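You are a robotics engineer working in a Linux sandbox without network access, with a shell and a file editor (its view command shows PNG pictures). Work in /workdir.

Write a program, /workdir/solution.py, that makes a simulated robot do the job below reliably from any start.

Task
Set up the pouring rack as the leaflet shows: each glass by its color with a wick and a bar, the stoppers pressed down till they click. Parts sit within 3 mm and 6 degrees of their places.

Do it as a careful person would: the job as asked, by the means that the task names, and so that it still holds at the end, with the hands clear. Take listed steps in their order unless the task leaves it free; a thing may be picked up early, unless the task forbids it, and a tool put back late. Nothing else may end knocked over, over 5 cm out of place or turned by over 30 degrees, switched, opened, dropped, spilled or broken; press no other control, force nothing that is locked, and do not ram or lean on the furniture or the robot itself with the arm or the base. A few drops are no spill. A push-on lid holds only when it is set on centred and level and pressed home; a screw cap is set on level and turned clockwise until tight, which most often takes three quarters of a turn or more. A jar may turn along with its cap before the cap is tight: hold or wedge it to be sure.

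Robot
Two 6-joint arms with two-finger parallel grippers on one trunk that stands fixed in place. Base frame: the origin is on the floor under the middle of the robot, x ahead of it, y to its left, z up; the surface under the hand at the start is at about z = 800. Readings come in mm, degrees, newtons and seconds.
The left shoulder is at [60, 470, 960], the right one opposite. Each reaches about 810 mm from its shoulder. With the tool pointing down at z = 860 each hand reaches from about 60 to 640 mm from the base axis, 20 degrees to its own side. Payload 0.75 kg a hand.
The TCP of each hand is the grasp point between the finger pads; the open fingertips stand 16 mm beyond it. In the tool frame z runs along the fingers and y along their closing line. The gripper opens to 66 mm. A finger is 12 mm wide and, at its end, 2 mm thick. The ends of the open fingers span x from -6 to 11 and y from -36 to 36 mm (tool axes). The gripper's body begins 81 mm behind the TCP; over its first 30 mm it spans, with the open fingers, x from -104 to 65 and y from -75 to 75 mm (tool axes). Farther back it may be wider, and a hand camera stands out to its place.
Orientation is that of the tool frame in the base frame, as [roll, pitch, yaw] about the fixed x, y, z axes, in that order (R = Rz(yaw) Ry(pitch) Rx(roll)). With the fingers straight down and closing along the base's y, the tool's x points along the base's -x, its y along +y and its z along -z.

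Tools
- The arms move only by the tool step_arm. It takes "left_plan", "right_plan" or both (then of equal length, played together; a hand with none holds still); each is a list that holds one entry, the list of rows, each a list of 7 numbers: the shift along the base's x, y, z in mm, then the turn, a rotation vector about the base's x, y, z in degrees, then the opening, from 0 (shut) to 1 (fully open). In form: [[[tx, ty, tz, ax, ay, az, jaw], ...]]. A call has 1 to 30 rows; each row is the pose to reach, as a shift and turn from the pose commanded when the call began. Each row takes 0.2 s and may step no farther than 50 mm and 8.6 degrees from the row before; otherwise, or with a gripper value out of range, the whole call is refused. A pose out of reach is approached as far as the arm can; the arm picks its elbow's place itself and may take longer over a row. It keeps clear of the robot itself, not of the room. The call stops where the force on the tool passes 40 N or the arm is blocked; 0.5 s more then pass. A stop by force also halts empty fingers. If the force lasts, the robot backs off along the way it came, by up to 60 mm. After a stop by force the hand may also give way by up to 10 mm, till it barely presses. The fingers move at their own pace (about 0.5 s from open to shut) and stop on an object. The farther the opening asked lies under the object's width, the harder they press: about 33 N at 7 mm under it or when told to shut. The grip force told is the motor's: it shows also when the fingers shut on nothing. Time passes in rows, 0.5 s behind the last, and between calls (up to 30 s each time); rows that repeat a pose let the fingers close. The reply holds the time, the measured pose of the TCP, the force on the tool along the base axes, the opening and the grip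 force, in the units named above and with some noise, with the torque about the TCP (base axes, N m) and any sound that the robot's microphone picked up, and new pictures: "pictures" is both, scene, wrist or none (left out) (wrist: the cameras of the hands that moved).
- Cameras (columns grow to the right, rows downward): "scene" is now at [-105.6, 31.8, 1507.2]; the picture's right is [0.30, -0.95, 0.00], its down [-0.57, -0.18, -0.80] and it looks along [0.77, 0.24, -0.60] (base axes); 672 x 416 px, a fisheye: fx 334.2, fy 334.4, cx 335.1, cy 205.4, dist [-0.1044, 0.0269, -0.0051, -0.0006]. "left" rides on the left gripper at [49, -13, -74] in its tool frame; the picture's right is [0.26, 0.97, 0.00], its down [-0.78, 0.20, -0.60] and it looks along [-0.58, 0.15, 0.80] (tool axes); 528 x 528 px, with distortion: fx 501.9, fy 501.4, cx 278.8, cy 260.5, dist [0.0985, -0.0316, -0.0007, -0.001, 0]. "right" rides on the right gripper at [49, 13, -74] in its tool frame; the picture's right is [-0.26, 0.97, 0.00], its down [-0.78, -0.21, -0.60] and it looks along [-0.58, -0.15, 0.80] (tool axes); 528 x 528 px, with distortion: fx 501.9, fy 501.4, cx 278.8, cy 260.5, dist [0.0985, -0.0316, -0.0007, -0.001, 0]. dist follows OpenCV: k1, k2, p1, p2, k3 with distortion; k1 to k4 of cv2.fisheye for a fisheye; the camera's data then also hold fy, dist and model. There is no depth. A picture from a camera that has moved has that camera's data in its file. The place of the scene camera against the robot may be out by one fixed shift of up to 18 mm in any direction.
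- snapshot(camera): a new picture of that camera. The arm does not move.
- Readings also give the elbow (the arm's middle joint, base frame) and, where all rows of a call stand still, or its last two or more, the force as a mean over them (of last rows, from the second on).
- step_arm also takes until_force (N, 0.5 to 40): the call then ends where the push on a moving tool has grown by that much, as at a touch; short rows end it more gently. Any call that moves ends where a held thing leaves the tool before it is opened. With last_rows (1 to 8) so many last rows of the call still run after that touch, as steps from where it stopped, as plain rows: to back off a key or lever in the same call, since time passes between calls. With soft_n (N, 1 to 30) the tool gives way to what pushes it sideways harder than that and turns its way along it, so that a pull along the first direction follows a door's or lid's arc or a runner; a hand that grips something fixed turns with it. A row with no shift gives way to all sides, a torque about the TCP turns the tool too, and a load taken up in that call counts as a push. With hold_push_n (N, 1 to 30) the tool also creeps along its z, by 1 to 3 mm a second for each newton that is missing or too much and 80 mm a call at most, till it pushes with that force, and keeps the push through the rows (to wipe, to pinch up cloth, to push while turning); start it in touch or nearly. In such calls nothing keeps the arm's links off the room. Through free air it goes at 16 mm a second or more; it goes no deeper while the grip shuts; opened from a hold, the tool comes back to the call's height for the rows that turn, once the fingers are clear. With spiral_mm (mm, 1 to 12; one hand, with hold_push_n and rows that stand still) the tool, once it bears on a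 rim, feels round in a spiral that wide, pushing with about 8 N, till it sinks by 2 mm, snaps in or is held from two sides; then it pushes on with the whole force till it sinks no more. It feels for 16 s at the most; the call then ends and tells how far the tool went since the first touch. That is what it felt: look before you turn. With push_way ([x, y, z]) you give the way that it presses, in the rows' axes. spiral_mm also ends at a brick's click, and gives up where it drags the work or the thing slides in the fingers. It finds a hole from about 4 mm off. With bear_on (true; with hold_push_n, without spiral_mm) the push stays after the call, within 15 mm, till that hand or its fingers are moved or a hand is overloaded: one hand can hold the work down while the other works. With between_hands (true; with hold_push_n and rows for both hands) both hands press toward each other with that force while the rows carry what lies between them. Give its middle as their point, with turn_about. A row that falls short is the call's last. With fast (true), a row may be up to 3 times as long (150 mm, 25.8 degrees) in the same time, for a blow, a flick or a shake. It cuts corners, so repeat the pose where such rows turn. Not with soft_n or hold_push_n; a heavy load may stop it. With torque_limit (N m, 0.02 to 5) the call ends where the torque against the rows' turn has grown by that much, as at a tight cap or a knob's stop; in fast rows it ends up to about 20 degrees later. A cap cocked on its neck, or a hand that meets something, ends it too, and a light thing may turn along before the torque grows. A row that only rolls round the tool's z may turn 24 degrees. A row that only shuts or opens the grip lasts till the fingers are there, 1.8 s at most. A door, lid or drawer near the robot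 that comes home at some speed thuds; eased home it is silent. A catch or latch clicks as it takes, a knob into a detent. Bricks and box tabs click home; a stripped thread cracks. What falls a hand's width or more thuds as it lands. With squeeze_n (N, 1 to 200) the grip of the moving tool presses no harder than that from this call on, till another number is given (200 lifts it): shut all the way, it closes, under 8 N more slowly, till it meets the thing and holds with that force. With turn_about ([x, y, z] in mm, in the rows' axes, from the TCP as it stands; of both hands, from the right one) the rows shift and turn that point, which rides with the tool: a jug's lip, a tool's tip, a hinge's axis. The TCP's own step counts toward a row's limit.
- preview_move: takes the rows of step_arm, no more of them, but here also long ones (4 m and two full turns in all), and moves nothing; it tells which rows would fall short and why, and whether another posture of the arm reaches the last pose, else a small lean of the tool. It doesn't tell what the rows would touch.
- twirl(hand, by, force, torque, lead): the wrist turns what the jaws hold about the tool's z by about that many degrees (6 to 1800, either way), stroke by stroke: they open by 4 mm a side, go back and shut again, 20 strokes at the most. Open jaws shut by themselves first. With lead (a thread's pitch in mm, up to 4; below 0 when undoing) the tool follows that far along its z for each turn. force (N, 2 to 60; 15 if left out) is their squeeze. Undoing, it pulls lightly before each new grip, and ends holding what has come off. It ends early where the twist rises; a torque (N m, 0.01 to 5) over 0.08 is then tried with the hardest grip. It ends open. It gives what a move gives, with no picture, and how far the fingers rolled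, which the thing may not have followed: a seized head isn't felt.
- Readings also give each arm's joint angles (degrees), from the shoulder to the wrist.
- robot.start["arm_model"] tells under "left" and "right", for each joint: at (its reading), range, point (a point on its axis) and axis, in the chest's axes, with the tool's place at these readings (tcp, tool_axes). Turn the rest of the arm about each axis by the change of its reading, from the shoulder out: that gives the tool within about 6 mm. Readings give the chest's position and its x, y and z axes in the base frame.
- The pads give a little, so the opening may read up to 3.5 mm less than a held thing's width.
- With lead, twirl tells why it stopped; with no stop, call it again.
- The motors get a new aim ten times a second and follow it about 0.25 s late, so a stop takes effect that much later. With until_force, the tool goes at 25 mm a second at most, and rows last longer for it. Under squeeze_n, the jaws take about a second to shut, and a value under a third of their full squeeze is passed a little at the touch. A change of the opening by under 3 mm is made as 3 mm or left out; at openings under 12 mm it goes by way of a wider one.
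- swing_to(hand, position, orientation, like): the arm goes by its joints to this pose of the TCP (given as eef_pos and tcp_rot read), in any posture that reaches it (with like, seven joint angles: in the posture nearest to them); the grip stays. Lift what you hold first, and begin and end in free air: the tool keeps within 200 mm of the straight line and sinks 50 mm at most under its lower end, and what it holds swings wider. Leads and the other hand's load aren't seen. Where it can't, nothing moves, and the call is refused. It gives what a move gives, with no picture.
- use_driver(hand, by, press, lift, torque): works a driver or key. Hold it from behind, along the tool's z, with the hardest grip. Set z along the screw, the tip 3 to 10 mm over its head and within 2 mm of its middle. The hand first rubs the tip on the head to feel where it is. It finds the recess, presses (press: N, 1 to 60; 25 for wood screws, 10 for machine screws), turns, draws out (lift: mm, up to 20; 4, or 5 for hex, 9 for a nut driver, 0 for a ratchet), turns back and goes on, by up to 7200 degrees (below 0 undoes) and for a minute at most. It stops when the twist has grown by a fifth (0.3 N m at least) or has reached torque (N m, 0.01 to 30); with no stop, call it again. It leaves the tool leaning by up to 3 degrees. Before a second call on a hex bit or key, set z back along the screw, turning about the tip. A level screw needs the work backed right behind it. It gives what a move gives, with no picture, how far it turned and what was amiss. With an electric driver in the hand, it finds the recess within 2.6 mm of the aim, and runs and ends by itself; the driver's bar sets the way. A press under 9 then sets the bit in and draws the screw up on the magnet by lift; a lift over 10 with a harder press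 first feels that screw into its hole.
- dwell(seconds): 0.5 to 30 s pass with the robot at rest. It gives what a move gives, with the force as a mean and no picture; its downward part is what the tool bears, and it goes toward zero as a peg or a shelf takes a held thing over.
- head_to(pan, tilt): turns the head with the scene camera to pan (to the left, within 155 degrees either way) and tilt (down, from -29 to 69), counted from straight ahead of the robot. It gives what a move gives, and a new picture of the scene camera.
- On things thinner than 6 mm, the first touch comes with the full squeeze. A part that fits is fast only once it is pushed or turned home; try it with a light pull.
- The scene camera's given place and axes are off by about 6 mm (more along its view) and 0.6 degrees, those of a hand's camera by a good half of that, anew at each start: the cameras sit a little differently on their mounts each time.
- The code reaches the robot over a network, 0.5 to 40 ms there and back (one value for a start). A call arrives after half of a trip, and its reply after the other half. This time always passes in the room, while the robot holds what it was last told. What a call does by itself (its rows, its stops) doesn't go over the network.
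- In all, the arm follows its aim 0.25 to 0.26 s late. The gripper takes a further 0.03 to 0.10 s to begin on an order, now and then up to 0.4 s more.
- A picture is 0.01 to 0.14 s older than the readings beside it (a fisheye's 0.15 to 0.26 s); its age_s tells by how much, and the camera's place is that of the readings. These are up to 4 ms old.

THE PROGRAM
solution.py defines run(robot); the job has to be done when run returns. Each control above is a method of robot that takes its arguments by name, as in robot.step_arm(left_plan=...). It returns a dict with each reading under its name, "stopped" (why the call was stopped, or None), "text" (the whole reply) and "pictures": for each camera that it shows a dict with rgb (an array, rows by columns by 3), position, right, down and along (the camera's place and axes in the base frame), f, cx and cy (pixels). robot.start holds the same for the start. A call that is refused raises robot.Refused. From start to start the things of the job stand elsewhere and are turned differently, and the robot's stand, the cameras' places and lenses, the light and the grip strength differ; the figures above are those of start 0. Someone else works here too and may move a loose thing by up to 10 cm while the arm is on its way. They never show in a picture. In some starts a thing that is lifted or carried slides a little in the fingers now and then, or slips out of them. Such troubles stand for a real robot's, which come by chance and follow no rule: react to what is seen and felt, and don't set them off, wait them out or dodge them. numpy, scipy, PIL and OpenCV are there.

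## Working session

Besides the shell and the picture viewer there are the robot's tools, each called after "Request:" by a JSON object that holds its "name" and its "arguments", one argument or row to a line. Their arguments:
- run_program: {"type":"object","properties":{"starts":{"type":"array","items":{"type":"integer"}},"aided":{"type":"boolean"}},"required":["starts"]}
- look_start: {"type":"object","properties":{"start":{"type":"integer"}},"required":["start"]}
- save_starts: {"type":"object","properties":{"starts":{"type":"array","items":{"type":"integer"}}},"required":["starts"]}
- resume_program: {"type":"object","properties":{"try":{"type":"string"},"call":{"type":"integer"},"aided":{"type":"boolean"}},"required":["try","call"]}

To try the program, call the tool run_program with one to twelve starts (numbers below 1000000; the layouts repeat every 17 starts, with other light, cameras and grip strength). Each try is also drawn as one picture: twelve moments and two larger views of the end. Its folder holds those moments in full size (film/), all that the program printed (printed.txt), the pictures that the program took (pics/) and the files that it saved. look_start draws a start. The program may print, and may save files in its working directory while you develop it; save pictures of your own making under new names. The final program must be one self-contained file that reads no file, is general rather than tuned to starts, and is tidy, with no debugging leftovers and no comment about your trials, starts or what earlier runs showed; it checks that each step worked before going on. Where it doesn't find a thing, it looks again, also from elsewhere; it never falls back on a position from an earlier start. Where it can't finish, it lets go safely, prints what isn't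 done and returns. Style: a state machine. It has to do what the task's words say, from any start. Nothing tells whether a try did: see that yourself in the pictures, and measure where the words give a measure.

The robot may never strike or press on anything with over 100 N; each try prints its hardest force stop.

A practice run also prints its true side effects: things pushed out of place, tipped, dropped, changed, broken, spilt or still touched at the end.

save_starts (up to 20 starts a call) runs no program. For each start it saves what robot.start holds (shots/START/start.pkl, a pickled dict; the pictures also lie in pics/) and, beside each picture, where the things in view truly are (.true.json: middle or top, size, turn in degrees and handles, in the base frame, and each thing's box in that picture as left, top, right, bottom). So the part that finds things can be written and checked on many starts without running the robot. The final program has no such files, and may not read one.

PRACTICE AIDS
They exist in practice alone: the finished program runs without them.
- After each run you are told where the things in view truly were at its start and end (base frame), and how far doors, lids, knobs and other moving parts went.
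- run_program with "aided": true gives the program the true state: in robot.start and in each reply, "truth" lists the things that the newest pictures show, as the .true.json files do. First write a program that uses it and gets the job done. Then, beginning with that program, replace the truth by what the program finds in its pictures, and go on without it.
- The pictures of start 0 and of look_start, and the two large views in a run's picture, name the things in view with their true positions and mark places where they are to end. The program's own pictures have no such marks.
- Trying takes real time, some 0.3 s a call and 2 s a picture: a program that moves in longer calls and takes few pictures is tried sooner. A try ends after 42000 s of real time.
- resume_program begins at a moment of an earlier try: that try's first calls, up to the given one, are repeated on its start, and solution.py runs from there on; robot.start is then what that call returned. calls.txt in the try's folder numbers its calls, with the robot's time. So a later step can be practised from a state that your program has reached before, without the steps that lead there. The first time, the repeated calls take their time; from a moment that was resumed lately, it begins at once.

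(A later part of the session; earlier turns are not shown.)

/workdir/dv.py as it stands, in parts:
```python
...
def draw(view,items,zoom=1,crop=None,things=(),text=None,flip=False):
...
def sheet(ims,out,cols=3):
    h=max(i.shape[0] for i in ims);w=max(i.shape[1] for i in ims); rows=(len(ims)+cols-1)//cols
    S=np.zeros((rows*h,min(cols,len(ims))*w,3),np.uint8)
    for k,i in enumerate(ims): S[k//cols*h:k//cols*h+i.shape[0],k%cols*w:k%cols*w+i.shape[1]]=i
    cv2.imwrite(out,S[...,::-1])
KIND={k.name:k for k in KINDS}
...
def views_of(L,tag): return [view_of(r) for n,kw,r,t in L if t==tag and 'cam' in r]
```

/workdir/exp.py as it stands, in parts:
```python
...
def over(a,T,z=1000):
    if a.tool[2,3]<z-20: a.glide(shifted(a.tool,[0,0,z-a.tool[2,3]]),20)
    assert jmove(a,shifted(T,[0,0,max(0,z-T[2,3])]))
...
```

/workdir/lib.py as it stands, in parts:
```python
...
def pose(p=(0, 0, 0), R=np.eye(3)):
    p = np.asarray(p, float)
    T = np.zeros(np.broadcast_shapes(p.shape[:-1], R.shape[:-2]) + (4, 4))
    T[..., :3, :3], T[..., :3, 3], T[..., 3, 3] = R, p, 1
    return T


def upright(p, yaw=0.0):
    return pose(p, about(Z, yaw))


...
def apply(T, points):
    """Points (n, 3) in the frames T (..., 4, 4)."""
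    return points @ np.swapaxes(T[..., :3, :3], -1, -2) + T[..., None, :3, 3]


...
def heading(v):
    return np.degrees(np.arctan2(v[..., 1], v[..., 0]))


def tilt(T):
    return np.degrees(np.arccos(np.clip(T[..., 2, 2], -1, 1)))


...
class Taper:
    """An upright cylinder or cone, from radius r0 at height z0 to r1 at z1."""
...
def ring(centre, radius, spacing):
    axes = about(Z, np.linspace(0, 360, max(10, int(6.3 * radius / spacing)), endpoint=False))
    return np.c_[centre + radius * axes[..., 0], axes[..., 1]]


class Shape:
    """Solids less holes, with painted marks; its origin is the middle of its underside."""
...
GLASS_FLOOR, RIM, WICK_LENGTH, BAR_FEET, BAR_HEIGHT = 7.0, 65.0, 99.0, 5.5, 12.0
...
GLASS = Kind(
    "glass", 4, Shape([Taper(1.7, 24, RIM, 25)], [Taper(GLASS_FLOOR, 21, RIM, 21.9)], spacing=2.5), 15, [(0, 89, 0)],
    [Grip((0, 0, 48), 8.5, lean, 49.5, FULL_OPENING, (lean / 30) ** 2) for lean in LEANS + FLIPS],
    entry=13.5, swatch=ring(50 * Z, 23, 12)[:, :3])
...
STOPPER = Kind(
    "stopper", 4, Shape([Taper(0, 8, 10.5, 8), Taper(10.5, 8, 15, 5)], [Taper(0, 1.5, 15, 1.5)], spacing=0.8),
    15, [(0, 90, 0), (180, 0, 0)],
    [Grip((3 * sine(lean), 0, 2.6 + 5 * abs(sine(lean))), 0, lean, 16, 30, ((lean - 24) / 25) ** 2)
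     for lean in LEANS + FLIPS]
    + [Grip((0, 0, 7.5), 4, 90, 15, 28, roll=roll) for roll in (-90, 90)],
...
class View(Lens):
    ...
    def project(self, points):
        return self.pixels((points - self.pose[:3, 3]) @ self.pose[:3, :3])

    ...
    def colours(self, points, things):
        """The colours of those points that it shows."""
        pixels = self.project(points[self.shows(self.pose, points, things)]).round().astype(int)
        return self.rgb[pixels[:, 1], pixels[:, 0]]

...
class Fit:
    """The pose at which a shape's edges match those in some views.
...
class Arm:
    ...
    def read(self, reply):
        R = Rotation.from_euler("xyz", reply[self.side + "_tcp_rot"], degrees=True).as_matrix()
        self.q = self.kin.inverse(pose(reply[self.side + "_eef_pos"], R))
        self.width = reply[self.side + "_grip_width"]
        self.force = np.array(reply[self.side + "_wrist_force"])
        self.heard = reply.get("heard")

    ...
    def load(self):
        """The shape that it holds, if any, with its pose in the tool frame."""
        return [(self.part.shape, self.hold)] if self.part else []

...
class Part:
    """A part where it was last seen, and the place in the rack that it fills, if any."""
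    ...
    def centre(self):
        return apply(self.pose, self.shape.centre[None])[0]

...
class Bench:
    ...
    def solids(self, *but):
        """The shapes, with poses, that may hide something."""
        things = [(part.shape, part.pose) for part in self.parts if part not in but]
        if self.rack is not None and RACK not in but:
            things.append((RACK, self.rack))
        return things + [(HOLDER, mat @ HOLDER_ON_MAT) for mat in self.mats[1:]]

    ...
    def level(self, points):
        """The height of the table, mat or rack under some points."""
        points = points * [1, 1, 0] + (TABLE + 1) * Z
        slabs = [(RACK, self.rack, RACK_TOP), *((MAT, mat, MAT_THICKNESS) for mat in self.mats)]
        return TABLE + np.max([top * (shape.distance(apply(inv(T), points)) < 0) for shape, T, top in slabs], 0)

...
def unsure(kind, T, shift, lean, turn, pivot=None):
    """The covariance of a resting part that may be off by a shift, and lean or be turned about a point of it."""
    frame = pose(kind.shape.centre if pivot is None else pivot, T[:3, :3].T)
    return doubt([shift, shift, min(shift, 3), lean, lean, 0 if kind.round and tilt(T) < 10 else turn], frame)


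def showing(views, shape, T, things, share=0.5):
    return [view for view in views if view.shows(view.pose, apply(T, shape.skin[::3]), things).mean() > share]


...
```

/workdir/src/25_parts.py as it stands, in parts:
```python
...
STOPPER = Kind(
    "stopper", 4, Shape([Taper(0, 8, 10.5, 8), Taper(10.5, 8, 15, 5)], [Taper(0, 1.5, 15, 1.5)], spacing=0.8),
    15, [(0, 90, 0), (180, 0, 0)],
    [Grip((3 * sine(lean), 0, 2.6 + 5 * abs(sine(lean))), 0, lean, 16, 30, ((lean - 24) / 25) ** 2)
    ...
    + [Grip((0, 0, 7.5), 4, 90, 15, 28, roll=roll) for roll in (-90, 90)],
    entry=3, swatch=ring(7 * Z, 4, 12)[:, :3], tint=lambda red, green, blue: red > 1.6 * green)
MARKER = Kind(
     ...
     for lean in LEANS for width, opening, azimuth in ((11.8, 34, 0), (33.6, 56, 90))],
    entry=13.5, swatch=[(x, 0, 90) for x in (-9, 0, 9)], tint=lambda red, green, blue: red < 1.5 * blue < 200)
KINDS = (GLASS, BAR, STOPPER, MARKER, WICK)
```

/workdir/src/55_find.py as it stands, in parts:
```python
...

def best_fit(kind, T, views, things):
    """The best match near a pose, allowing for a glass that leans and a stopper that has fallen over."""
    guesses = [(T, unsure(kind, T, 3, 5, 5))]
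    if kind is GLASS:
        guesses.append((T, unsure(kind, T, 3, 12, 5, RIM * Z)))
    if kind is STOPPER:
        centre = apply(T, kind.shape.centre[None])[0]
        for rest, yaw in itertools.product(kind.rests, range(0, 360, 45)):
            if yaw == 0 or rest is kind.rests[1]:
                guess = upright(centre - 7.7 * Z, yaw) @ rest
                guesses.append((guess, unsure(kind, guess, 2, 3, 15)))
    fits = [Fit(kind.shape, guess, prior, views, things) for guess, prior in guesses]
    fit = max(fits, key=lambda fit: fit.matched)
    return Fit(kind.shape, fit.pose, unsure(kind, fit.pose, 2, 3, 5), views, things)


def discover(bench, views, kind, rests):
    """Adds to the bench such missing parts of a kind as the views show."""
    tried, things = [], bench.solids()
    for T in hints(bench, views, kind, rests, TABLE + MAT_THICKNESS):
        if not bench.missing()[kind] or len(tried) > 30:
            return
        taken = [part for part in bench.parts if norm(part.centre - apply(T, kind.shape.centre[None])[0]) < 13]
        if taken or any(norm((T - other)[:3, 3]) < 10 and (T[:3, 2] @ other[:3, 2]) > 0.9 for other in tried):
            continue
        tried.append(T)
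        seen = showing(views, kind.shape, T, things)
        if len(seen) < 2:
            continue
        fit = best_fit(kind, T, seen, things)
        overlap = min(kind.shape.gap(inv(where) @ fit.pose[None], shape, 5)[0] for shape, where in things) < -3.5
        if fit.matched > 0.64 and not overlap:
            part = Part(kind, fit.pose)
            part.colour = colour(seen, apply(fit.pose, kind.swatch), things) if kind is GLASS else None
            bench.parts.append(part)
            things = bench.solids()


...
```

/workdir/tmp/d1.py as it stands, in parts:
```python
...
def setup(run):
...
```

```bash
cd /workdir && cat dev.py rec.py dv.py tmp/d1.py tmp/d2.py tmp/sim.py build.py
```

```text
REPLAY=None
import time
_look=Arm.look
def look(self):
    v=_look(self); R=self.robot
    R.log[-1][2].update(cam=v.pose,tool=self.tool,width=self.width,hold=self.hold,held=self.part and self.part.kind.name); return v
Arm.look=look
_add=Calibration.add
def add(self,q,known,seen,cov):
    self.errs=getattr(self,'errs',[])+[norm(untwist(inv(known)@self.tool(q)@self.mount()@seen)[:3])]
    _add(self,q,known,seen,cov)
Calibration.add=add
def traced(name):
    f=getattr(Job,name)
    def g(self):
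        self.robot.tag=name; t=time.process_time(); n=len(self.robot.log)
        try: return f(self)
        finally:
            self.robot.log[-1][2]['bench']=dict(rack=self.bench.rack,mats=self.bench.mats,leaflet=self.bench.leaflet,parts=[(p.kind.name,p.pose,p.seat) for p in self.bench.parts])
            if name in('calibrate',): print(name,n,*[np.round(a.cal.errs,1) for a in self.arms])
            if name in('survey',): print(name,n,len(self.robot.log),'cpu %.0f'%(time.process_time()-t))
    setattr(Job,name,g)
for name in ('overview','calibrate','survey','choose','pick','carry','insert','click','release','verify','recover','search','inspect','finish'):
    if hasattr(Job,name): traced(name)
def run(robot):
    R=Rec(robot,REPLAY)
    try: Job(R).run()
    finally: R.save()
import pickle,glob
class Rec:
    """dev: records all replies; replays those of an earlier run up to a call"""
    def __init__(s,robot,replay=None):
        s.robot=robot; s.start=robot.start; s.Refused=robot.Refused; s.tag=''; s.old=[]
        if replay:
            s.old=pickle.load(open(glob.glob(f'/workdir/runs/{replay[0]}*/log.pkl')[0],'rb'))[:replay[1]+1]; s.start=s.old[0][2]
        s.log=[('start',{},dict(s.start),'')]
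    def __getattr__(s,name):
        def call(**kw):
            if len(s.log)<len(s.old):
                n,_,r,_=s.old[len(s.log)]; assert n==name,(len(s.log),n,name)
            else: r=getattr(s.robot,name)(**kw)
            s.log.append((name,kw,dict(r),s.tag)); return r
        return call
    def save(s): pickle.dump(s.log,open('log.pkl','wb'))
np.set_printoptions(suppress=True,linewidth=200,precision=2)
"""dev drawing helpers"""
import sys; sys.path.insert(0,'/workdir')
from lib import *
import pickle,time
np.set_printoptions(suppress=True,linewidth=200,precision=2)
def load(run):
    import glob
    return pickle.load(open((glob.glob(f'/workdir/runs/{run}/log.pkl')+glob.glob(f'/workdir/runs/{run}*/log.pkl'))[0],'rb'))
def head(s):
    import glob
    return load(glob.glob(f'/workdir/runs/01[34]_start{s}')[0].split('/')[-1])
def draw(view,items,zoom=1,crop=None,things=(),text=None,flip=False):
    im=np.clip(view.rgb,0,255).astype(np.uint8); o=np.zeros(2)
    if crop is not None:
        c,h=crop; o=np.rint(np.array(c)-h); im=cv2.warpAffine(im,np.float32([[1,0,-o[0]],[0,1,-o[1]]]),(2*h,2*h))
    im=cv2.resize(im,None,fx=zoom,fy=zoom,interpolation=cv2.INTER_CUBIC)
    cols=[(255,0,255),(0,255,0),(0,200,255),(255,255,0)]
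    for k,(shape,T) in enumerate(items):
        e=view.outline(shape,T,things) if isinstance(shape,Shape) else shape
        if len(e)==0: continue
        for p in (view.project(apply(T,e[:,:3]))-o+.5)*zoom-.5:
            if abs(p).max()<1e4: cv2.circle(im,(int(p[0]*16),int(p[1]*16)),14,cols[k%4],-1,cv2.LINE_AA,4)
    if flip: im=np.ascontiguousarray(im[::-1,::-1])
    if text: cv2.putText(im,text,(4,14),0,.45,(255,255,0),1,cv2.LINE_AA)
    return im
def sheet(ims,out,cols=3):
    h=max(i.shape[0] for i in ims);w=max(i.shape[1] for i in ims); rows=(len(ims)+cols-1)//cols
    S=np.zeros((rows*h,min(cols,len(ims))*w,3),np.uint8)
    for k,i in enumerate(ims): S[k//cols*h:k//cols*h+i.shape[0],k%cols*w:k%cols*w+i.shape[1]]=i
    cv2.imwrite(out,S[...,::-1])
KIND={k.name:k for k in KINDS}
def view_of(r):
    side,p=list(r['pictures'].items())[0]; back=inv(r['cam'])@r['tool']
    riders=[(fingers(round(r['width'])),back)]+([(KIND[r['held']].shape,back@r['hold'])] if r.get('held') else [])
    v=View(p,r['cam'],riders); v.side=side; v.r=r; return v
def views_of(L,tag): return [view_of(r) for n,kw,r,t in L if t==tag and 'cam' in r]
import sys; sys.path.insert(0,'/workdir'); sys.path.insert(0,'/workdir/tmp')
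from dv import *
from sim import parts_of
def setup(run):
    L=load(run); B=[r['bench'] for n,kw,r,t in L if 'bench' in r][-1]; b=Bench(); b.rack,b.mats,b.leaflet=B['rack'],B['mats'],B['leaflet']
    T={}
    for n,kw,r,tag in L:
        for t in r.get('truth',[]): T[(t['name'],tuple(t['centre']))]=t
    tr=list(T.values()); t=[t for t in tr if t['name']=='pouring rack'][0]; D=b.rack@inv(upright([*t['centre'][:2],800],t['yaw']+90))
    ps=parts_of(tr)
    for p in ps: p.pose=D@p.pose
    return L,b,ps
if __name__=='__main__':
  for run in sys.argv[1:]:
    L,b,ps=setup(run); V=views_of(L,'survey'); print(run,len(ps))
    for kind in KINDS.values():
        H=[]; t0=time.time()
        for v in V:
            c=v.pose[:3,3]+v.pose[:3,2]*(830-v.pose[2,3])/v.pose[2,2]
            for sc,T in scan(v,kind.shape,[808],c,180,[0] if kind.round else range(0,180,6),count=5):
                d=[norm((p.pose-T)[:2,3]) for p in ps if p.kind is kind]; H.append((sc,np.argmin(d),min(d)))
        good=[sorted([round(float(h[0]),2) for h in H if h[1]==i and h[2]<14])[::-1][:2] for i in range(len(d))]
        print('  ',kind.name,good,'false',sorted([round(float(h[0]),2) for h in H if h[2]>14])[::-1][:40:5],'%.1f'%(time.time()-t0))
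import sys; sys.path.insert(0,'/workdir'); sys.path.insert(0,'/workdir/tmp')
from d1 import *
for run in sys.argv[1:]:
    L,b,ps=setup(run); V=views_of(L,'survey'); t0=time.time(); C=views_of(L,'calibrate')[-9:]
    b.dots={k:colour(C,apply(b.rack,ring(np.r_[d,28.],4,12)[:,:3]),()) for k,d in DOTS.items()}
    for side in('left','right'): 
        vs=[v for v in V if v.side==side]; i=side=='right'
        f=Fit(MAT,b.mats[i],doubt([4,4,1,.2,.2,1]),vs); print('   mat',untwist(inv(b.mats[i])@f.pose).round(1),'%.2f'%f.matched,end=''); b.mats[i]=f.pose
    take_stock(b,V); o=f'\n{run} {time.time()-t0:.0f}s missing {[(k.name,n) for k,n in b.missing().items()]}'
    for p in b.parts:
        q=min([q for q in ps if q.kind is p.kind],key=lambda q:norm(q.centre-p.centre)); o+=f' {p.kind.name[0]}{norm(q.centre-p.centre):.0f}'+(f't{tilt(p.pose):.0f}/{tilt(q.pose):.0f}' if max(tilt(p.pose),tilt(q.pose))>3 else '')+('!' if p.seat!=q.seat else '')
    print(o,flush=True); pickle.dump(dict(rack=b.rack,mats=b.mats,leaflet=b.leaflet,parts=[(p.kind.name,p.pose,p.seat) for p in b.parts],start=L[0][2]),open(f'tmp/bench_{run}.pkl','wb'))
"""offline planner test from the truth"""
import sys; sys.path.insert(0,'/workdir')
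from dv import *
class Fake:
    def __init__(s,start): s.start=start
def truth(s):
    L=head(s); T={}
    for n,kw,r,tag in L:
        for t in r.get('truth',[]): T[(t['name'],tuple(np.round(np.array(t['centre'])/3)))]=t
    return list(T.values())
def parts_of(tr):
    out=[]
    for t in tr:
        k=KIND.get(t['name'].split()[-1])
        if not k: continue
        p=Part(k,None); R=about(Z,t['yaw'])
        if t['tilt']>45: R=R@about(Y,90)
        elif k is GLASS and t['tilt']>5: R=about(X,-t['tilt'])
        p.pose=pose(t['centre'],R)@pose(-k.shape.centre*[0,0,1])
        if k is GLASS: p.seat=t['name'].split()[0]
        if k is BAR and t['tilt']>3: p.pose[2,3]=808
        if t['tilt']==0: p.pose[2,3]=t['foot_top_z'][0]
        if k is STOPPER and t['tilt']>45: p.pose[2,3]=round((t['centre'][2])/8)*8
        out.append(p)
    return out
def bench_of(s):
    L=head(s); tr=truth(s); b=Bench()
    t=[t for t in tr if t['name']=='pouring rack'][0]; b.rack=upright([*t['centre'][:2],800],t['yaw']+90)
    p=L[3][2]['pictures']['scene']; v=View(p,camera_pose(p)); f=find_rack(v,(400,-40),240,range(0,360,4)); v.pose[:3,3]+=b.rack[:3,3]-f.pose[:3,3]
    fs=[find_mat(v,b.rack[:2,3]+[0,sd*300]) for sd in(1,-1)]; b.mats=[upright([*f.pose[:2,3],800],heading(f.pose[:3,0])) for f in fs]; b.info=[(f.pose[:2,3].round().tolist(),round(f.matched,2)) for f in fs]
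    b.leaflet=b.mats[1]@pose([130,28,0]); b.parts=parts_of(tr); b.written_off=b.missing()
    return b,[Arm(Fake(L[0][2]),sd) for sd in('left','right')]
if __name__=='__main__':
  for s in map(int,sys.argv[1].split(',')):
    b,arms=bench_of(s); P=Planner(b,arms); o=f'{s}: n={len(b.parts)} '; t0=time.time()
    for step in leaflet_steps():
        for _ in range(12):
            places=[p for p in step if not p.part]; parts=[p for p in b.parts if p.kind is step[0].kind and not p.place]
            if not places or not parts: break
            m=P.next_move(parts,places)
            if not m: o+=f' FAIL[{[(str(p),p.centre.round().tolist()) for p in parts]}]'; break
            lean=round(np.degrees(np.arcsin(np.clip(m.grip.pose[2,0],-1,1))))
            c=P.source(m.part)[arms.index(m.arm),:,m.part.kind.grips.index(m.grip)].min()
            c2=P.table(m.part,m.to)[arms.index(m.arm),:,m.part.kind.grips.index(m.grip)].min()
            o+=f" {m.part.kind.name[0]}{m.arm.side[0].upper()}{lean}>{m.place.seat[:2] if m.place and m.place.seat else m.to[:2,3].round().astype(int).tolist()}({c:.0f},{c2:.0f})"
            m.part.pose=m.to
            if m.place: m.place.part=m.part; m.part.place=m.place
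        o+=' |'
    print(o,'%.0fs'%(time.time()-t0),flush=True)
"""python3 build.py [extra.py ...]  -> solution.py (src/* + extras); also writes lib.py (src/* only)"""
import glob,sys
src=''.join(open(f).read() for f in sorted(glob.glob('src/*.py'))).rstrip()+'\n'
open('lib.py','w').write(src)
open('solution.py','w').write(src+''.join('\n\n'+open(f).read() for f in sys.argv[1:]))
```

```bash
cd /workdir && export OMP_NUM_THREADS=1 OPENBLAS_NUM_THREADS=1 && cat > tmp/d3.py <<'E'
import sys; sys.path.insert(0,'/workdir'); sys.path.insert(0,'/workdir/tmp')
from d1 import *
ims=[]
for run in sys.argv[1:]:
    L,b,ps=setup(run); V=views_of(L,'survey'); B=pickle.load(open(f'tmp/bench_{run}.pkl','rb'))
    b.mats=B['mats']; b.parts=[Part(KIND[k],T) for k,T,s in B['parts']]
    for p in b.parts:
        if p.kind is not STOPPER: continue
        q=min([q for q in ps if q.kind is p.kind],key=lambda q:norm(q.centre-p.centre))
        things=b.solids(p); seen=showing(V,p.shape,p.pose,things)
        seen.sort(key=lambda v:norm(v.pose[:3,3]-p.centre))
        print(run,'true tilt %.0f'%tilt(q.pose),'found %.0f'%tilt(p.pose),p.centre.round(1),'level',b.level(p.centre[None]),len(seen),[round(norm(v.pose[:3,3]-p.centre)) for v in seen])
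        for v in seen[:3]: ims.append(draw(v,[],zoom=3,crop=(v.project(p.centre),24),text='%.0f/%.0f'%(tilt(p.pose),tilt(q.pose))))
        ims+= [np.zeros((144,144,3),np.uint8)]*(-len(ims)%3)
sheet(ims,'tmp/a.png',cols=12)
E
python3 tmp/d3.py 015_start7 016_start6 016_start8 016_start13 016_start15
```

```text
015_start7 true tilt 0 found 1 [ 386.9 -369.7  815.2] level [808.] 5 [343, 343, 352, 362, 375]
015_start7 true tilt 0 found 0 [ 302.7 -491.2  807.2] level [800.] 5 [360, 378, 391, 395, 440]
015_start7 true tilt 90 found 93 [ 348.1 -260.1  807.1] level [800.] 4 [356, 370, 371, 385]
015_start7 true tilt 0 found 0 [ 322.1 -539.2  815.8] level [808.] 3 [352, 365, 413]
016_start6 true tilt 0 found 177 [ 343.9 -272.4  811. ] level [808.] 4 [347, 378, 381, 457]
016_start6 true tilt 0 found 179 [ 375.9 -405.8  811.4] level [808.] 6 [350, 378, 382, 394, 405, 432]
016_start6 true tilt 0 found 1 [ 330.2 -498.   815.3] level [808.] 5 [346, 360, 411, 499, 513]
016_start6 true tilt 90 found 175 [ 306.9 -233.6  803.8] level [800.] 4 [347, 359, 386, 498]
016_start8 true tilt 0 found 179 [ 282.4 -399.   811.2] level [808.] 6 [299, 350, 380, 397, 401, 424]
016_start8 true tilt 0 found 179 [ 339.1 -326.3  811.2] level [808.] 6 [299, 359, 366, 383, 393, 417]
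016_start8 true tilt 0 found 179 [ 346.2 -178.8  811.2] level [808.] 4 [348, 350, 363, 368]
016_start8 true tilt 0 found 179 [ 309.3 -480.8  811.3] level [808.] 4 [319, 328, 379, 401]
016_start13 true tilt 0 found 180 [ 303.  -173.5  811.4] level [808.] 6 [316, 347, 374, 386, 397, 501]
016_start13 true tilt 0 found 1 [ 278.  -330.1  815.8] level [808.] 6 [346, 358, 365, 413, 433, 435]
016_start13 true tilt 0 found 179 [ 302.6 -440.5  811.6] level [808.] 5 [361, 363, 368, 381, 399]
016_start13 true tilt 90 found 88 [ 255.1 -400.8  806.9] level [800.] 4 [375, 401, 403, 435]
016_start15 true tilt 0 found 179 [ 418.1 -230.1  811. ] level [808.] 6 [286, 350, 351, 361, 371, 373]
016_start15 true tilt 0 found 179 [ 414.  -385.5  811.4] level [808.] 6 [346, 350, 375, 384, 393, 409]
016_start15 true tilt 0 found 178 [ 332.8 -492.2  803.7] level [800.] 4 [349, 366, 395, 429]
016_start15 true tilt 90 found 89 [ 333.  -332.9  807.1] level [800.] 5 [288, 373, 374, 436, 452]
```

View /workdir/tmp/a.png

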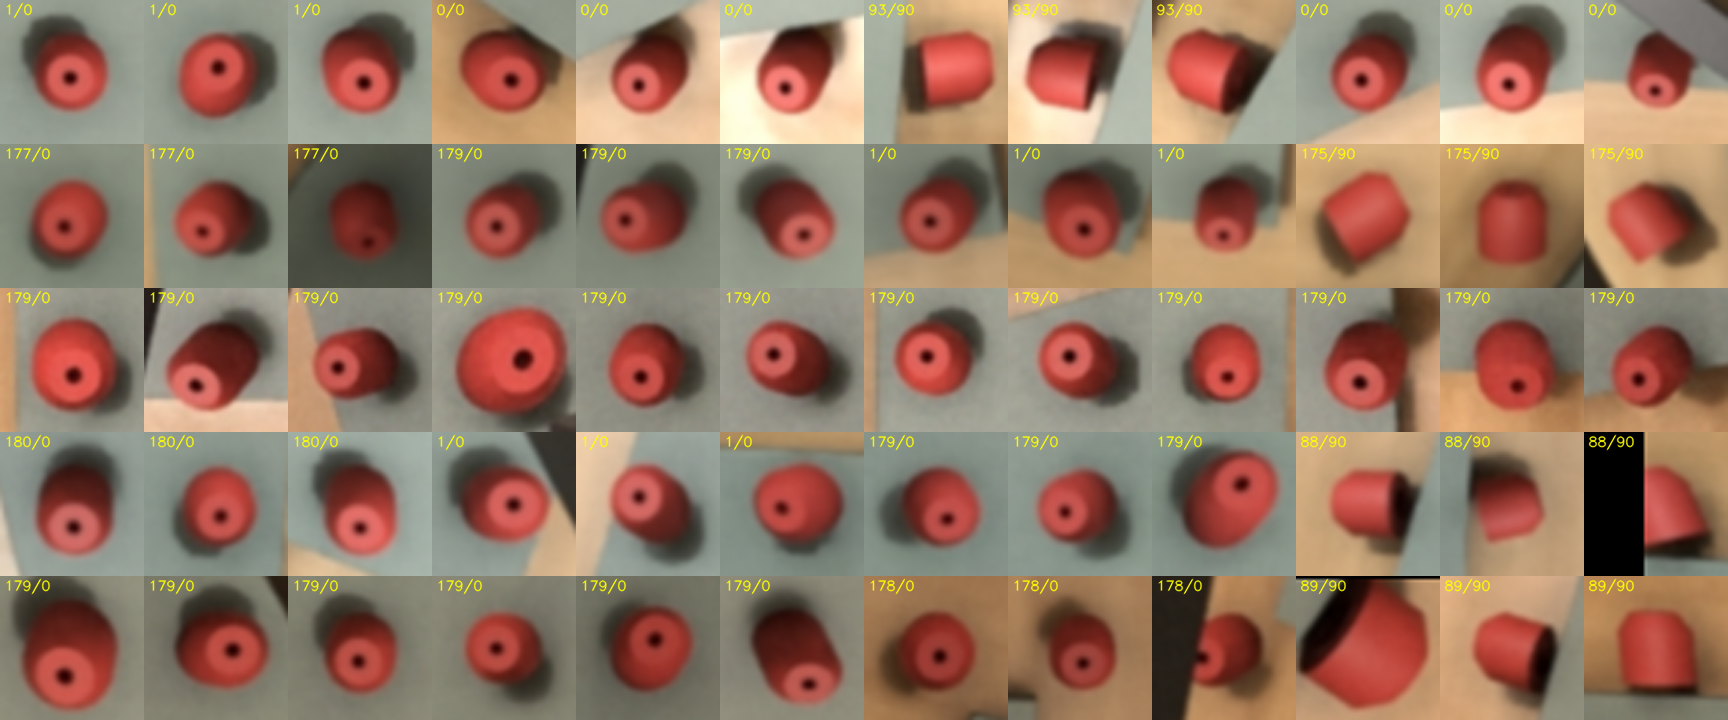

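```bash
cd /workdir && export OMP_NUM_THREADS=1 OPENBLAS_NUM_THREADS=1 && cat > tmp/d4.py <<'E'
import sys; sys.path.insert(0,'/workdir'); sys.path.insert(0,'/workdir/tmp')
from d1 import *
for run in sys.argv[1:]:
    L,b,ps=setup(run); V=views_of(L,'survey'); B=pickle.load(open(f'tmp/bench_{run}.pkl','rb'))
    b.mats=B['mats']; b.parts=[Part(KIND[k],T) for k,T,s in B['parts']]
    for p in b.parts:
        if p.kind is not STOPPER: continue
        q=min([q for q in ps if q.kind is p.kind],key=lambda q:norm(q.centre-p.centre))
        things=b.solids(p); seen=showing(V,p.shape,p.pose,things); kind=STOPPER
        foot=np.r_[p.centre[:2],b.level(p.centre[None])]; o=[]
        for rest, yaw in itertools.product(kind.rests, range(0, 360, 45)):
            if yaw == 0 or rest is kind.rests[1]:
                guess = upright(foot, yaw) @ rest
                f=Fit(kind.shape,guess,unsure(kind,guess,2,3,15),seen,things)
                o.append((f.matched,f.count,tilt(f.pose),apply(f.pose,kind.shape.skin)[:,2].min()-foot[2]))
        o=[o[0],*sorted(o[1:-1])[::-1][:2],o[-1]]
        print(run,'%2.0f'%tilt(q.pose),' | '.join('%.2f %3d t%3.0f %4.1f'%x for x in o))
E
python3 tmp/d4.py 015_start7 016_start6 016_start8 016_start13 016_start15
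```

```text
015_start7  0 0.83 953 t  1 -0.4 | 0.56 520 t 96 -1.9 | 0.56 513 t 95 -0.9 | 0.85 680 t179 -4.3
015_start7  0 0.84 979 t  0 -0.3 | 0.63 601 t 98 -1.3 | 0.62 616 t 93 -1.4 | 0.77 655 t179 -4.4
015_start7 90 0.57 530 t  4 -1.2 | 0.67 506 t 91 -0.2 | 0.63 486 t 88 -1.4 | 0.55 362 t177 -2.7
015_start7  0 0.85 589 t  0  0.2 | 0.68 406 t 91 -4.0 | 0.67 387 t 92 -2.2 | 0.83 415 t179 -3.8
016_start6  0 0.82 757 t  1 -0.3 | 0.58 459 t 90 -2.5 | 0.56 436 t 96 -1.5 | 0.84 580 t177 -4.7
016_start6  0 0.78 1026 t  0  0.1 | 0.58 597 t 93 -2.4 | 0.57 634 t 88 -2.4 | 0.81 783 t178 -4.2
016_start6  0 0.84 946 t  1 -0.3 | 0.65 619 t 94 -1.0 | 0.60 589 t 96 -1.2 | 0.83 738 t179 -4.2
016_start6 90 0.67 561 t  4 -0.2 | 0.69 493 t 89 -1.0 | 0.68 472 t 89 -1.0 | 0.73 457 t176 -4.0
016_start8  0 0.86 1202 t  0  0.2 | 0.62 710 t 99 -1.8 | 0.60 678 t 99 -1.5 | 0.86 877 t179 -4.3
016_start8  0 0.87 1164 t  1  0.1 | 0.62 668 t 92 -3.1 | 0.59 649 t 92 -1.9 | 0.88 838 t179 -4.3
016_start8  0 0.88 819 t  1 -0.1 | 0.61 467 t 93 -1.8 | 0.58 444 t 94 -0.8 | 0.85 565 t179 -4.2
016_start8  0 0.83 773 t  1  0.2 | 0.66 517 t 91 -4.8 | 0.60 471 t 99 -1.7 | 0.85 567 t179 -4.2
016_start13  0 0.81 1017 t  1  0.1 | 0.62 655 t 99 -1.4 | 0.61 686 t 90 -3.4 | 0.84 826 t179 -4.0
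016_start13  0 0.84 1060 t  1  0.2 | 0.59 622 t 99 -2.7 | 0.58 583 t100 -2.4 | 0.84 812 t178 -4.3
016_start13  0 0.87 1019 t  0  0.3 | 0.61 582 t 91 -2.8 | 0.60 582 t 95 -1.1 | 0.89 735 t179 -4.0
016_start13 90 0.54 433 t  3 -0.6 | 0.69 450 t 88 -1.3 | 0.68 447 t 88 -1.3 | 0.59 364 t179 -1.4
016_start15  0 0.84 1052 t  0 -0.3 | 0.59 604 t 95 -1.5 | 0.57 572 t 93 -1.0 | 0.86 781 t179 -4.5
016_start15  0 0.87 1207 t  1  0.0 | 0.63 702 t 97 -0.7 | 0.60 680 t100 -2.0 | 0.89 880 t179 -4.2
016_start15  0 0.85 675 t  1  0.2 | 0.62 474 t 91 -2.6 | 0.62 421 t 93 -2.9 | 0.86 502 t179 -3.8
016_start15 90 0.65 736 t  4 -0.1 | 0.65 597 t 89 -1.0 | 0.61 592 t 91 -1.1 | 0.62 527 t177 -4.0
```

```bash
cd /workdir && export OMP_NUM_THREADS=1 OPENBLAS_NUM_THREADS=1 && python3 - <<'E'
import re
s=open('src/25_parts.py').read()
s=s.replace('''Shape([Taper(0, 8, 10.5, 8), Taper(10.5, 8, 15, 5)], [Taper(0, 1.5, 15, 1.5)], spacing=0.8),
    15,''','''Shape([Taper(0, 8, 10.5, 8), Taper(10.5, 8, 15, 5)], [Taper(0, 1.5, 15, 1.5), Taper(0, 3.6, 3, 1.5)],
                        [ring(15 * Z, 1.5, 0.2)], spacing=0.8),
    15,''')
open('src/25_parts.py','w').write(s)
E
python3 build.py rec.py dev.py; python3 tmp/d4.py 015_start7 016_start6 016_start8 016_start13 016_start15
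```

```text
015_start7  0 0.87 1199 t  0 -0.4 | 0.61 655 t 97 -2.3 | 0.59 663 t 93 -2.4 | 0.76 732 t179 -4.5
015_start7  0 0.87 1209 t  0 -0.2 | 0.60 709 t 95 -2.1 | 0.59 649 t 99 -2.2 | 0.74 725 t179 -4.4
015_start7 90 0.51 573 t  4 -1.4 | 0.67 626 t 90  0.1 | 0.63 528 t 87 -1.5 | 0.47 372 t178 -2.1
015_start7  0 0.87 728 t  0  0.2 | 0.65 464 t 92 -2.2 | 0.63 414 t 93 -2.5 | 0.78 452 t179 -3.8
016_start6  0 0.86 951 t  0 -0.3 | 0.61 568 t 96 -1.4 | 0.58 549 t 97 -1.7 | 0.78 638 t177 -4.7
016_start6  0 0.82 1307 t  0  0.2 | 0.59 699 t 92 -2.5 | 0.57 753 t 95 -0.8 | 0.76 865 t178 -4.1
016_start6  0 0.82 1131 t  1 -0.2 | 0.62 678 t 94 -1.3 | 0.61 656 t 96 -1.1 | 0.75 771 t179 -4.3
016_start6 90 0.57 594 t  4 -0.0 | 0.68 570 t 89 -0.9 | 0.68 580 t 88 -1.1 | 0.68 511 t176 -3.9
016_start8  0 0.88 1481 t  0  0.2 | 0.62 784 t 99 -1.7 | 0.60 873 t 90 -3.1 | 0.80 946 t179 -4.3
016_start8  0 0.89 1446 t  1  0.1 | 0.63 807 t 92 -3.4 | 0.61 806 t 94 -1.6 | 0.80 915 t179 -4.3
016_start8  0 0.90 1014 t  0 -0.0 | 0.61 561 t 94 -1.5 | 0.59 521 t 94 -1.8 | 0.78 601 t179 -4.4
016_start8  0 0.85 956 t  1  0.1 | 0.60 542 t 97 -0.4 | 0.59 558 t 89 -4.6 | 0.82 637 t179 -4.2
016_start13  0 0.84 1255 t  1  0.1 | 0.60 713 t 99 -1.4 | 0.60 720 t100 -1.9 | 0.79 883 t180 -4.0
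016_start13  0 0.86 1332 t  0  0.2 | 0.60 712 t100 -2.8 | 0.58 710 t100 -0.9 | 0.77 885 t178 -4.3
016_start13  0 0.90 1259 t  0  0.3 | 0.64 711 t 91 -2.8 | 0.61 695 t 96 -0.7 | 0.84 815 t179 -4.0
016_start13 90 0.49 462 t  3 -0.5 | 0.69 522 t 88 -1.3 | 0.68 504 t 88 -1.3 | 0.53 376 t179 -0.8
016_start15  0 0.87 1306 t  0 -0.1 | 0.60 732 t 92 -1.0 | 0.59 714 t 96 -0.1 | 0.79 859 t179 -4.5
016_start15  0 0.90 1480 t  1  0.0 | 0.67 883 t 96 -0.8 | 0.61 878 t 90 -2.7 | 0.80 968 t179 -4.2
016_start15  0 0.87 813 t  0  0.3 | 0.63 466 t 97 -0.5 | 0.60 556 t 90 -2.7 | 0.77 553 t178 -3.9
016_start15 90 0.56 777 t  3 -0.1 | 0.65 691 t 89 -1.1 | 0.62 682 t105 -1.1 | 0.59 577 t177 -4.1
```

```bash
cd /workdir && export OMP_NUM_THREADS=1 OPENBLAS_NUM_THREADS=1 && python3 - <<'E'
s=open('src/55_find.py').read()
old=s[s.index('def best_fit'):s.index('def discover')]
new='''def best_fit(bench, kind, T, views, things):
    """The best match near a pose, allowing for a glass that leans and a stopper that has fallen over."""
    def merit(fit):
        sunk = bench.level(fit.pose[None, :3, 3])[0] - apply(fit.pose, kind.shape.skin)[:, 2].min()
        return fit.matched - 0.03 * np.clip(sunk - 1.5, 0, 3)

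    guesses = [(T, unsure(kind, T, 3, 5, 5))]
    if kind is GLASS:
        guesses.append((T, unsure(kind, T, 3, 12, 5, RIM * Z)))
    if kind is STOPPER:
        centre = apply(T, kind.shape.centre[None])[0]
        for rest, yaw in itertools.product(kind.rests, range(0, 360, 45)):
            if yaw == 0 or rest is kind.rests[1]:
                guess = upright(centre - 7.7 * Z, yaw) @ rest
                guesses.append((guess, unsure(kind, guess, 2, 3, 15)))
    fit = max((Fit(kind.shape, guess, prior, views, things) for guess, prior in guesses), key=merit)
    return Fit(kind.shape, fit.pose, unsure(kind, fit.pose, 2, 3, 5), views, things)


'''
s=s.replace(old,new).replace('best_fit(kind, T, seen','best_fit(bench, kind, T, seen')
open('src/55_find.py','w').write(s)
E
python3 build.py rec.py dev.py; (python3 tmp/d2.py 015_start7 016_start6 016_start8 > tmp/o1.txt &  python3 tmp/d2.py 016_start13 016_start15 016_start9 016_start21 > tmp/o2.txt; wait); cat tmp/o1.txt tmp/o2.txt
cat > tmp/d3.py <<'E'
import sys; sys.path.insert(0,'/workdir'); sys.path.insert(0,'/workdir/tmp')
from d1 import *
ims=[]
for run in sys.argv[1:]:
    L,b,ps=setup(run); V=views_of(L,'survey'); B=pickle.load(open(f'tmp/bench_{run}.pkl','rb'))
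    b.mats=B['mats']; b.parts=[Part(KIND[k],T) for k,T,s in B['parts']]
    for p in b.parts:
        if p.kind is not STOPPER or tilt(p.pose)<10: continue
        things=b.solids(p); seen=showing(V,p.shape,p.pose,things)
        seen.sort(key=lambda v:norm(v.pose[:3,3]-p.centre))
        for v in seen[:5]: ims.append(draw(v,[(p.shape,p.pose)],zoom=6,crop=(v.project(p.centre),22),text='%.0f'%(tilt(p.pose))))
        ims+= [np.zeros((144,144,3),np.uint8)]*(-len(ims)%5)
sheet(ims,'tmp/a.png',cols=5)
E
python3 tmp/d3.py 015_start7 016_start6 016_start13 016_start15
```

```text
   mat [ 1.   0.1  0.3 -0.  -0.2 -0.2] 0.79   mat [ 0.8 -1.2 -0.5 -0.1 -0.2 -0.4] 0.85
015_start7 17s missing [] g1 g1 g1 g1 b2t3/0 b2 b2t5/0 b3t8/0 s2 s2 s2 s6t91/90 m2 w2 w2 w2 w1
   mat [-1.2 -1.4 -0.7  0.1 -0.1  0.3] 0.85   mat [ 1.1 -2.5 -0.4  0.  -0.1  0.2] 0.85
016_start6 17s missing [] g2 g1 g2 g2 b2 b3 b4t6/0 b2 s2 s3 s4 s2t89/90 m3 w2 w3 w4 w0
   mat [ 0.2  0.4 -0.6  0.  -0.1  0.1] 0.81   mat [ 0.2 -0.2 -0.9 -0.1 -0.   0.1] 0.88
016_start8 19s missing [] g1 g1 g1 g1t20/20 b2 b2 b2 b1t5/0 s2 s1 s1 s3 m2 w2 w2 w2 w2
   mat [-0.2 -0.9 -0.6 -0.  -0.2  0.7] 0.77   mat [ 1.5 -0.3 -0.7 -0.1 -0.1 -0.1] 0.85
016_start13 19s missing [] g2 g3 g2 g4t15/16 b2 b2 b3 b2 s1 s3 s2 s7t100/90 m4 w2 w2 w3 w3
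   mat [ 0.4 -0.6 -0.6 -0.  -0.1 -0.2] 0.88   mat [-0.8 -1.5 -0.5 -0.2 -0.2  0.2] 0.82
016_start15 18s missing [] g0 g0 g1 g0 b1 b1 b1 b3t11/0 s0 s1 s1 s1t89/90 m0 w2 w1 w1 w2
   mat [-0.3 -0.5 -1.1  0.  -0.1 -0.1] 0.74   mat [ 0.1  0.8 -1.3  0.  -0.  -0.2] 0.95
016_start9 18s missing [] g1 g2 g1 g1 b2 b1 b1t4/0 b2 s1 s2 s1 s3 m1 w1 w1 w2 w2
   mat [ 1.1 -1.7  0.1 -0.2 -0.1 -0.4] 0.72   mat [ 0.2 -6.  -1.   0.3 -0.1 -0.1] 0.73
016_start21 27s missing [('stopper', 1)] g1 g1 g1 g1 b1 b1 b1 b4t8/0 s1 s2 s2 m2 w1 w2 w2 w1
```

View /workdir/tmp/a.png

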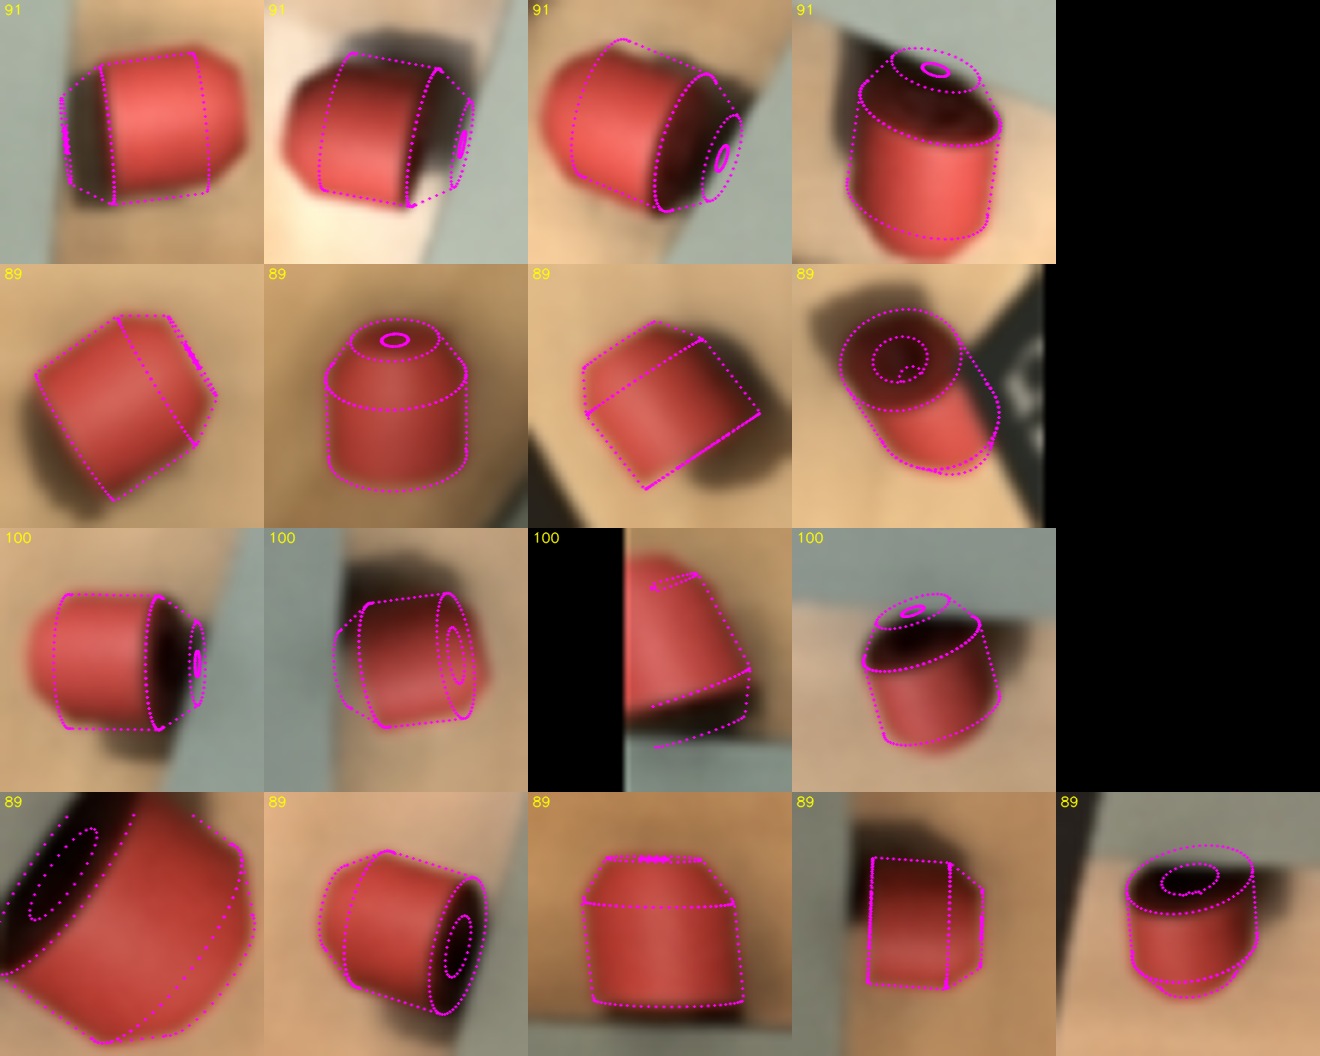

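```bash
cd /workdir && export OMP_NUM_THREADS=1 OPENBLAS_NUM_THREADS=1 && python3 - <<'E'
s=open('src/25_parts.py').read()
s=s.replace('''    entry=3, swatch=ring(7 * Z, 4, 12)[:, :3], tint=lambda red, green, blue: red > 1.6 * green)''',
'''    entry=3, swatch=np.vstack([ring(z * Z, r, 2)[:, :3] for z, r in ((1.5, 6.8), (9, 6.8), (14, 4.4))]),
    tint=lambda red, green, blue: red > 1.6 * green)''')
s=s.replace("tint=lambda red, green, blue: red < 1.5 * blue < 200)","tint=lambda red, green, blue: (red < 1.5 * blue) & (blue < 133))")
open('src/25_parts.py','w').write(s)
E
python3 build.py rec.py dev.py
cat > tmp/d4.py <<'E'
import sys; sys.path.insert(0,'/workdir'); sys.path.insert(0,'/workdir/tmp')
from d1 import *
for run in sys.argv[1:]:
    L,b,ps=setup(run); V=views_of(L,'survey'); B=pickle.load(open(f'tmp/bench_{run}.pkl','rb'))
    b.mats=B['mats']; b.parts=[Part(KIND[k],T) for k,T,s in B['parts'] if k!='stopper']
    for k,q in enumerate([q for q in ps if q.kind is STOPPER]):
        if tilt(q.pose)<10 and k>0 and '21' not in run: continue
        things=b.solids(); seen=showing(V,q.shape,q.pose,things); kind=STOPPER
        foot=np.r_[q.centre[:2]+[1,-1],b.level(q.centre[None])]; o=[]
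        for rest, yaw in itertools.product(kind.rests, range(0, 360, 45)):
            if yaw == 0 or rest is kind.rests[1]:
                guess = upright(foot, yaw) @ rest
                f=Fit(kind.shape,guess,unsure(kind,guess,2,3,15),seen,things)
                c=np.vstack([v.colours(apply(f.pose,kind.swatch),things) for v in seen])
                o.append((f.matched,kind.tint(*c.T).mean(),tilt(f.pose),heading(f.pose[:3,2]),apply(f.pose,kind.shape.skin)[:,2].min()-foot[2]))
        o=[o[0],*sorted(o[1:-1],key=lambda x:-x[0]-x[1])[:3],o[-1]]
        print(run[4:],len(seen),'%2.0f'%tilt(q.pose),' | '.join('%.2f %.2f t%3.0f h%4.0f %4.1f'%x for x in o))
E
python3 tmp/d4.py 015_start7 016_start6 016_start13 016_start15 016_start21
```

```text
start7 4 90 0.53 0.98 t  4 h 112 -2.4 | 0.63 1.00 t 87 h 100 -1.4 | 0.69 0.80 t 90 h -83 -0.1 | 0.57 0.91 t 91 h   2 -1.9 | 0.54 0.95 t175 h  46 -2.8
start6 4 90 0.57 0.99 t  4 h 171 -0.0 | 0.69 1.00 t 89 h 125 -0.9 | 0.59 0.93 t 92 h  35 -0.7 | 0.53 0.94 t 93 h-146  1.0 | 0.67 0.98 t177 h   9 -3.9
start13 6  0 0.86 1.00 t  0 h  28  0.2 | 0.61 0.88 t100 h 143 -2.8 | 0.57 0.89 t 91 h  -9 -2.1 | 0.55 0.90 t 91 h -35 -1.9 | 0.76 1.00 t177 h-180 -4.3
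start13 4 90 0.49 0.91 t  4 h 162 -0.8 | 0.68 0.96 t 88 h-165 -1.3 | 0.67 0.96 t 88 h-165 -1.3 | 0.57 0.93 t 95 h 102 -0.9 | 0.53 0.96 t179 h -81 -0.9
start15 6  0 0.87 1.00 t  0 h -60 -0.2 | 0.60 0.94 t 97 h  98 -2.3 | 0.61 0.92 t 93 h  -3 -1.5 | 0.61 0.90 t 96 h-134 -0.1 | 0.78 1.00 t180 h-174 -4.5
start15 5 90 0.57 0.97 t  3 h 149 -0.0 | 0.65 0.97 t 89 h 180 -1.1 | 0.59 0.94 t 94 h  86 -1.8 | 0.56 0.95 t 94 h -88 -0.6 | 0.60 0.96 t176 h  45 -3.5
start21 6 90 0.49 0.92 t  6 h  72  2.0 | 0.57 0.93 t 89 h 110  0.2 | 0.57 0.93 t 89 h 110  0.0 | 0.49 0.87 t 95 h-152 -0.9 | 0.44 0.77 t179 h  57  2.5
start21 6  0 0.70 0.90 t  2 h-135  0.2 | 0.61 0.89 t 94 h  93 -0.4 | 0.63 0.80 t 98 h   2 -3.5 | 0.58 0.84 t 97 h 127 -0.8 | 0.60 0.87 t178 h  40 -3.7
start21 5  0 0.66 0.97 t  1 h-178  1.0 | 0.57 0.91 t 95 h 136 -0.5 | 0.52 0.89 t 91 h -53 -1.4 | 0.52 0.88 t 93 h  79  0.6 | 0.59 0.96 t179 h  70 -1.1
start21 6  0 0.69 0.95 t  2 h-107 -0.2 | 0.61 0.90 t 98 h 135 -1.7 | 0.61 0.87 t 97 h 158 -2.3 | 0.57 0.89 t 93 h  98 -1.7 | 0.66 0.94 t178 h 118 -3.9
```

```bash
cd /workdir && export OMP_NUM_THREADS=1 OPENBLAS_NUM_THREADS=1 && grep -h calibrate runs/016_start21/printed.txt; cat > tmp/d5.py <<'E'
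import sys; sys.path.insert(0,'/workdir'); sys.path.insert(0,'/workdir/tmp')
from d1 import *
ims=[]
run=sys.argv[1]
L,b,ps=setup(run); V=views_of(L,'survey'); B=pickle.load(open(f'tmp/bench_{run}.pkl','rb'))
b.mats=B['mats']; b.parts=[Part(KIND[k],T) for k,T,s in B['parts']]
print(b.rack[:3,3],b.mats[1][:3,3],len([v for v in V if v.side=='right']))
for q in ps:
    if q.kind is not STOPPER: continue
    p=min([p for p in b.parts if p.kind is STOPPER],key=lambda p:norm(p.centre-q.centre)); p=p if norm(p.centre-q.centre)<9 else q
    things=b.solids(p); seen=showing(V,p.shape,p.pose,things)
    for v in seen[:6]: ims.append(draw(v,[(p.shape,p.pose)],zoom=4,crop=(v.project(p.centre),26),text='%.0f'%(tilt(p.pose))))
    ims+= [np.zeros((144,144,3),np.uint8)]*(-len(ims)%6)
sheet(ims,'tmp/a.png',cols=6)
E
python3 tmp/d5.py 016_start21
```

```text
calibrate 4 [27.3  2.   0.4  0.4  0.8  0.5  0.7  0.2  0.4  0.2  1.1  0.2] [15.4  3.3  3.3  0.4  0.4  0.9  0.3  0.5  0.7  0.4  0.3  0.2]
[ 418.46 -122.05  800.  ] [ 415.57 -412.67  798.97] 9
```

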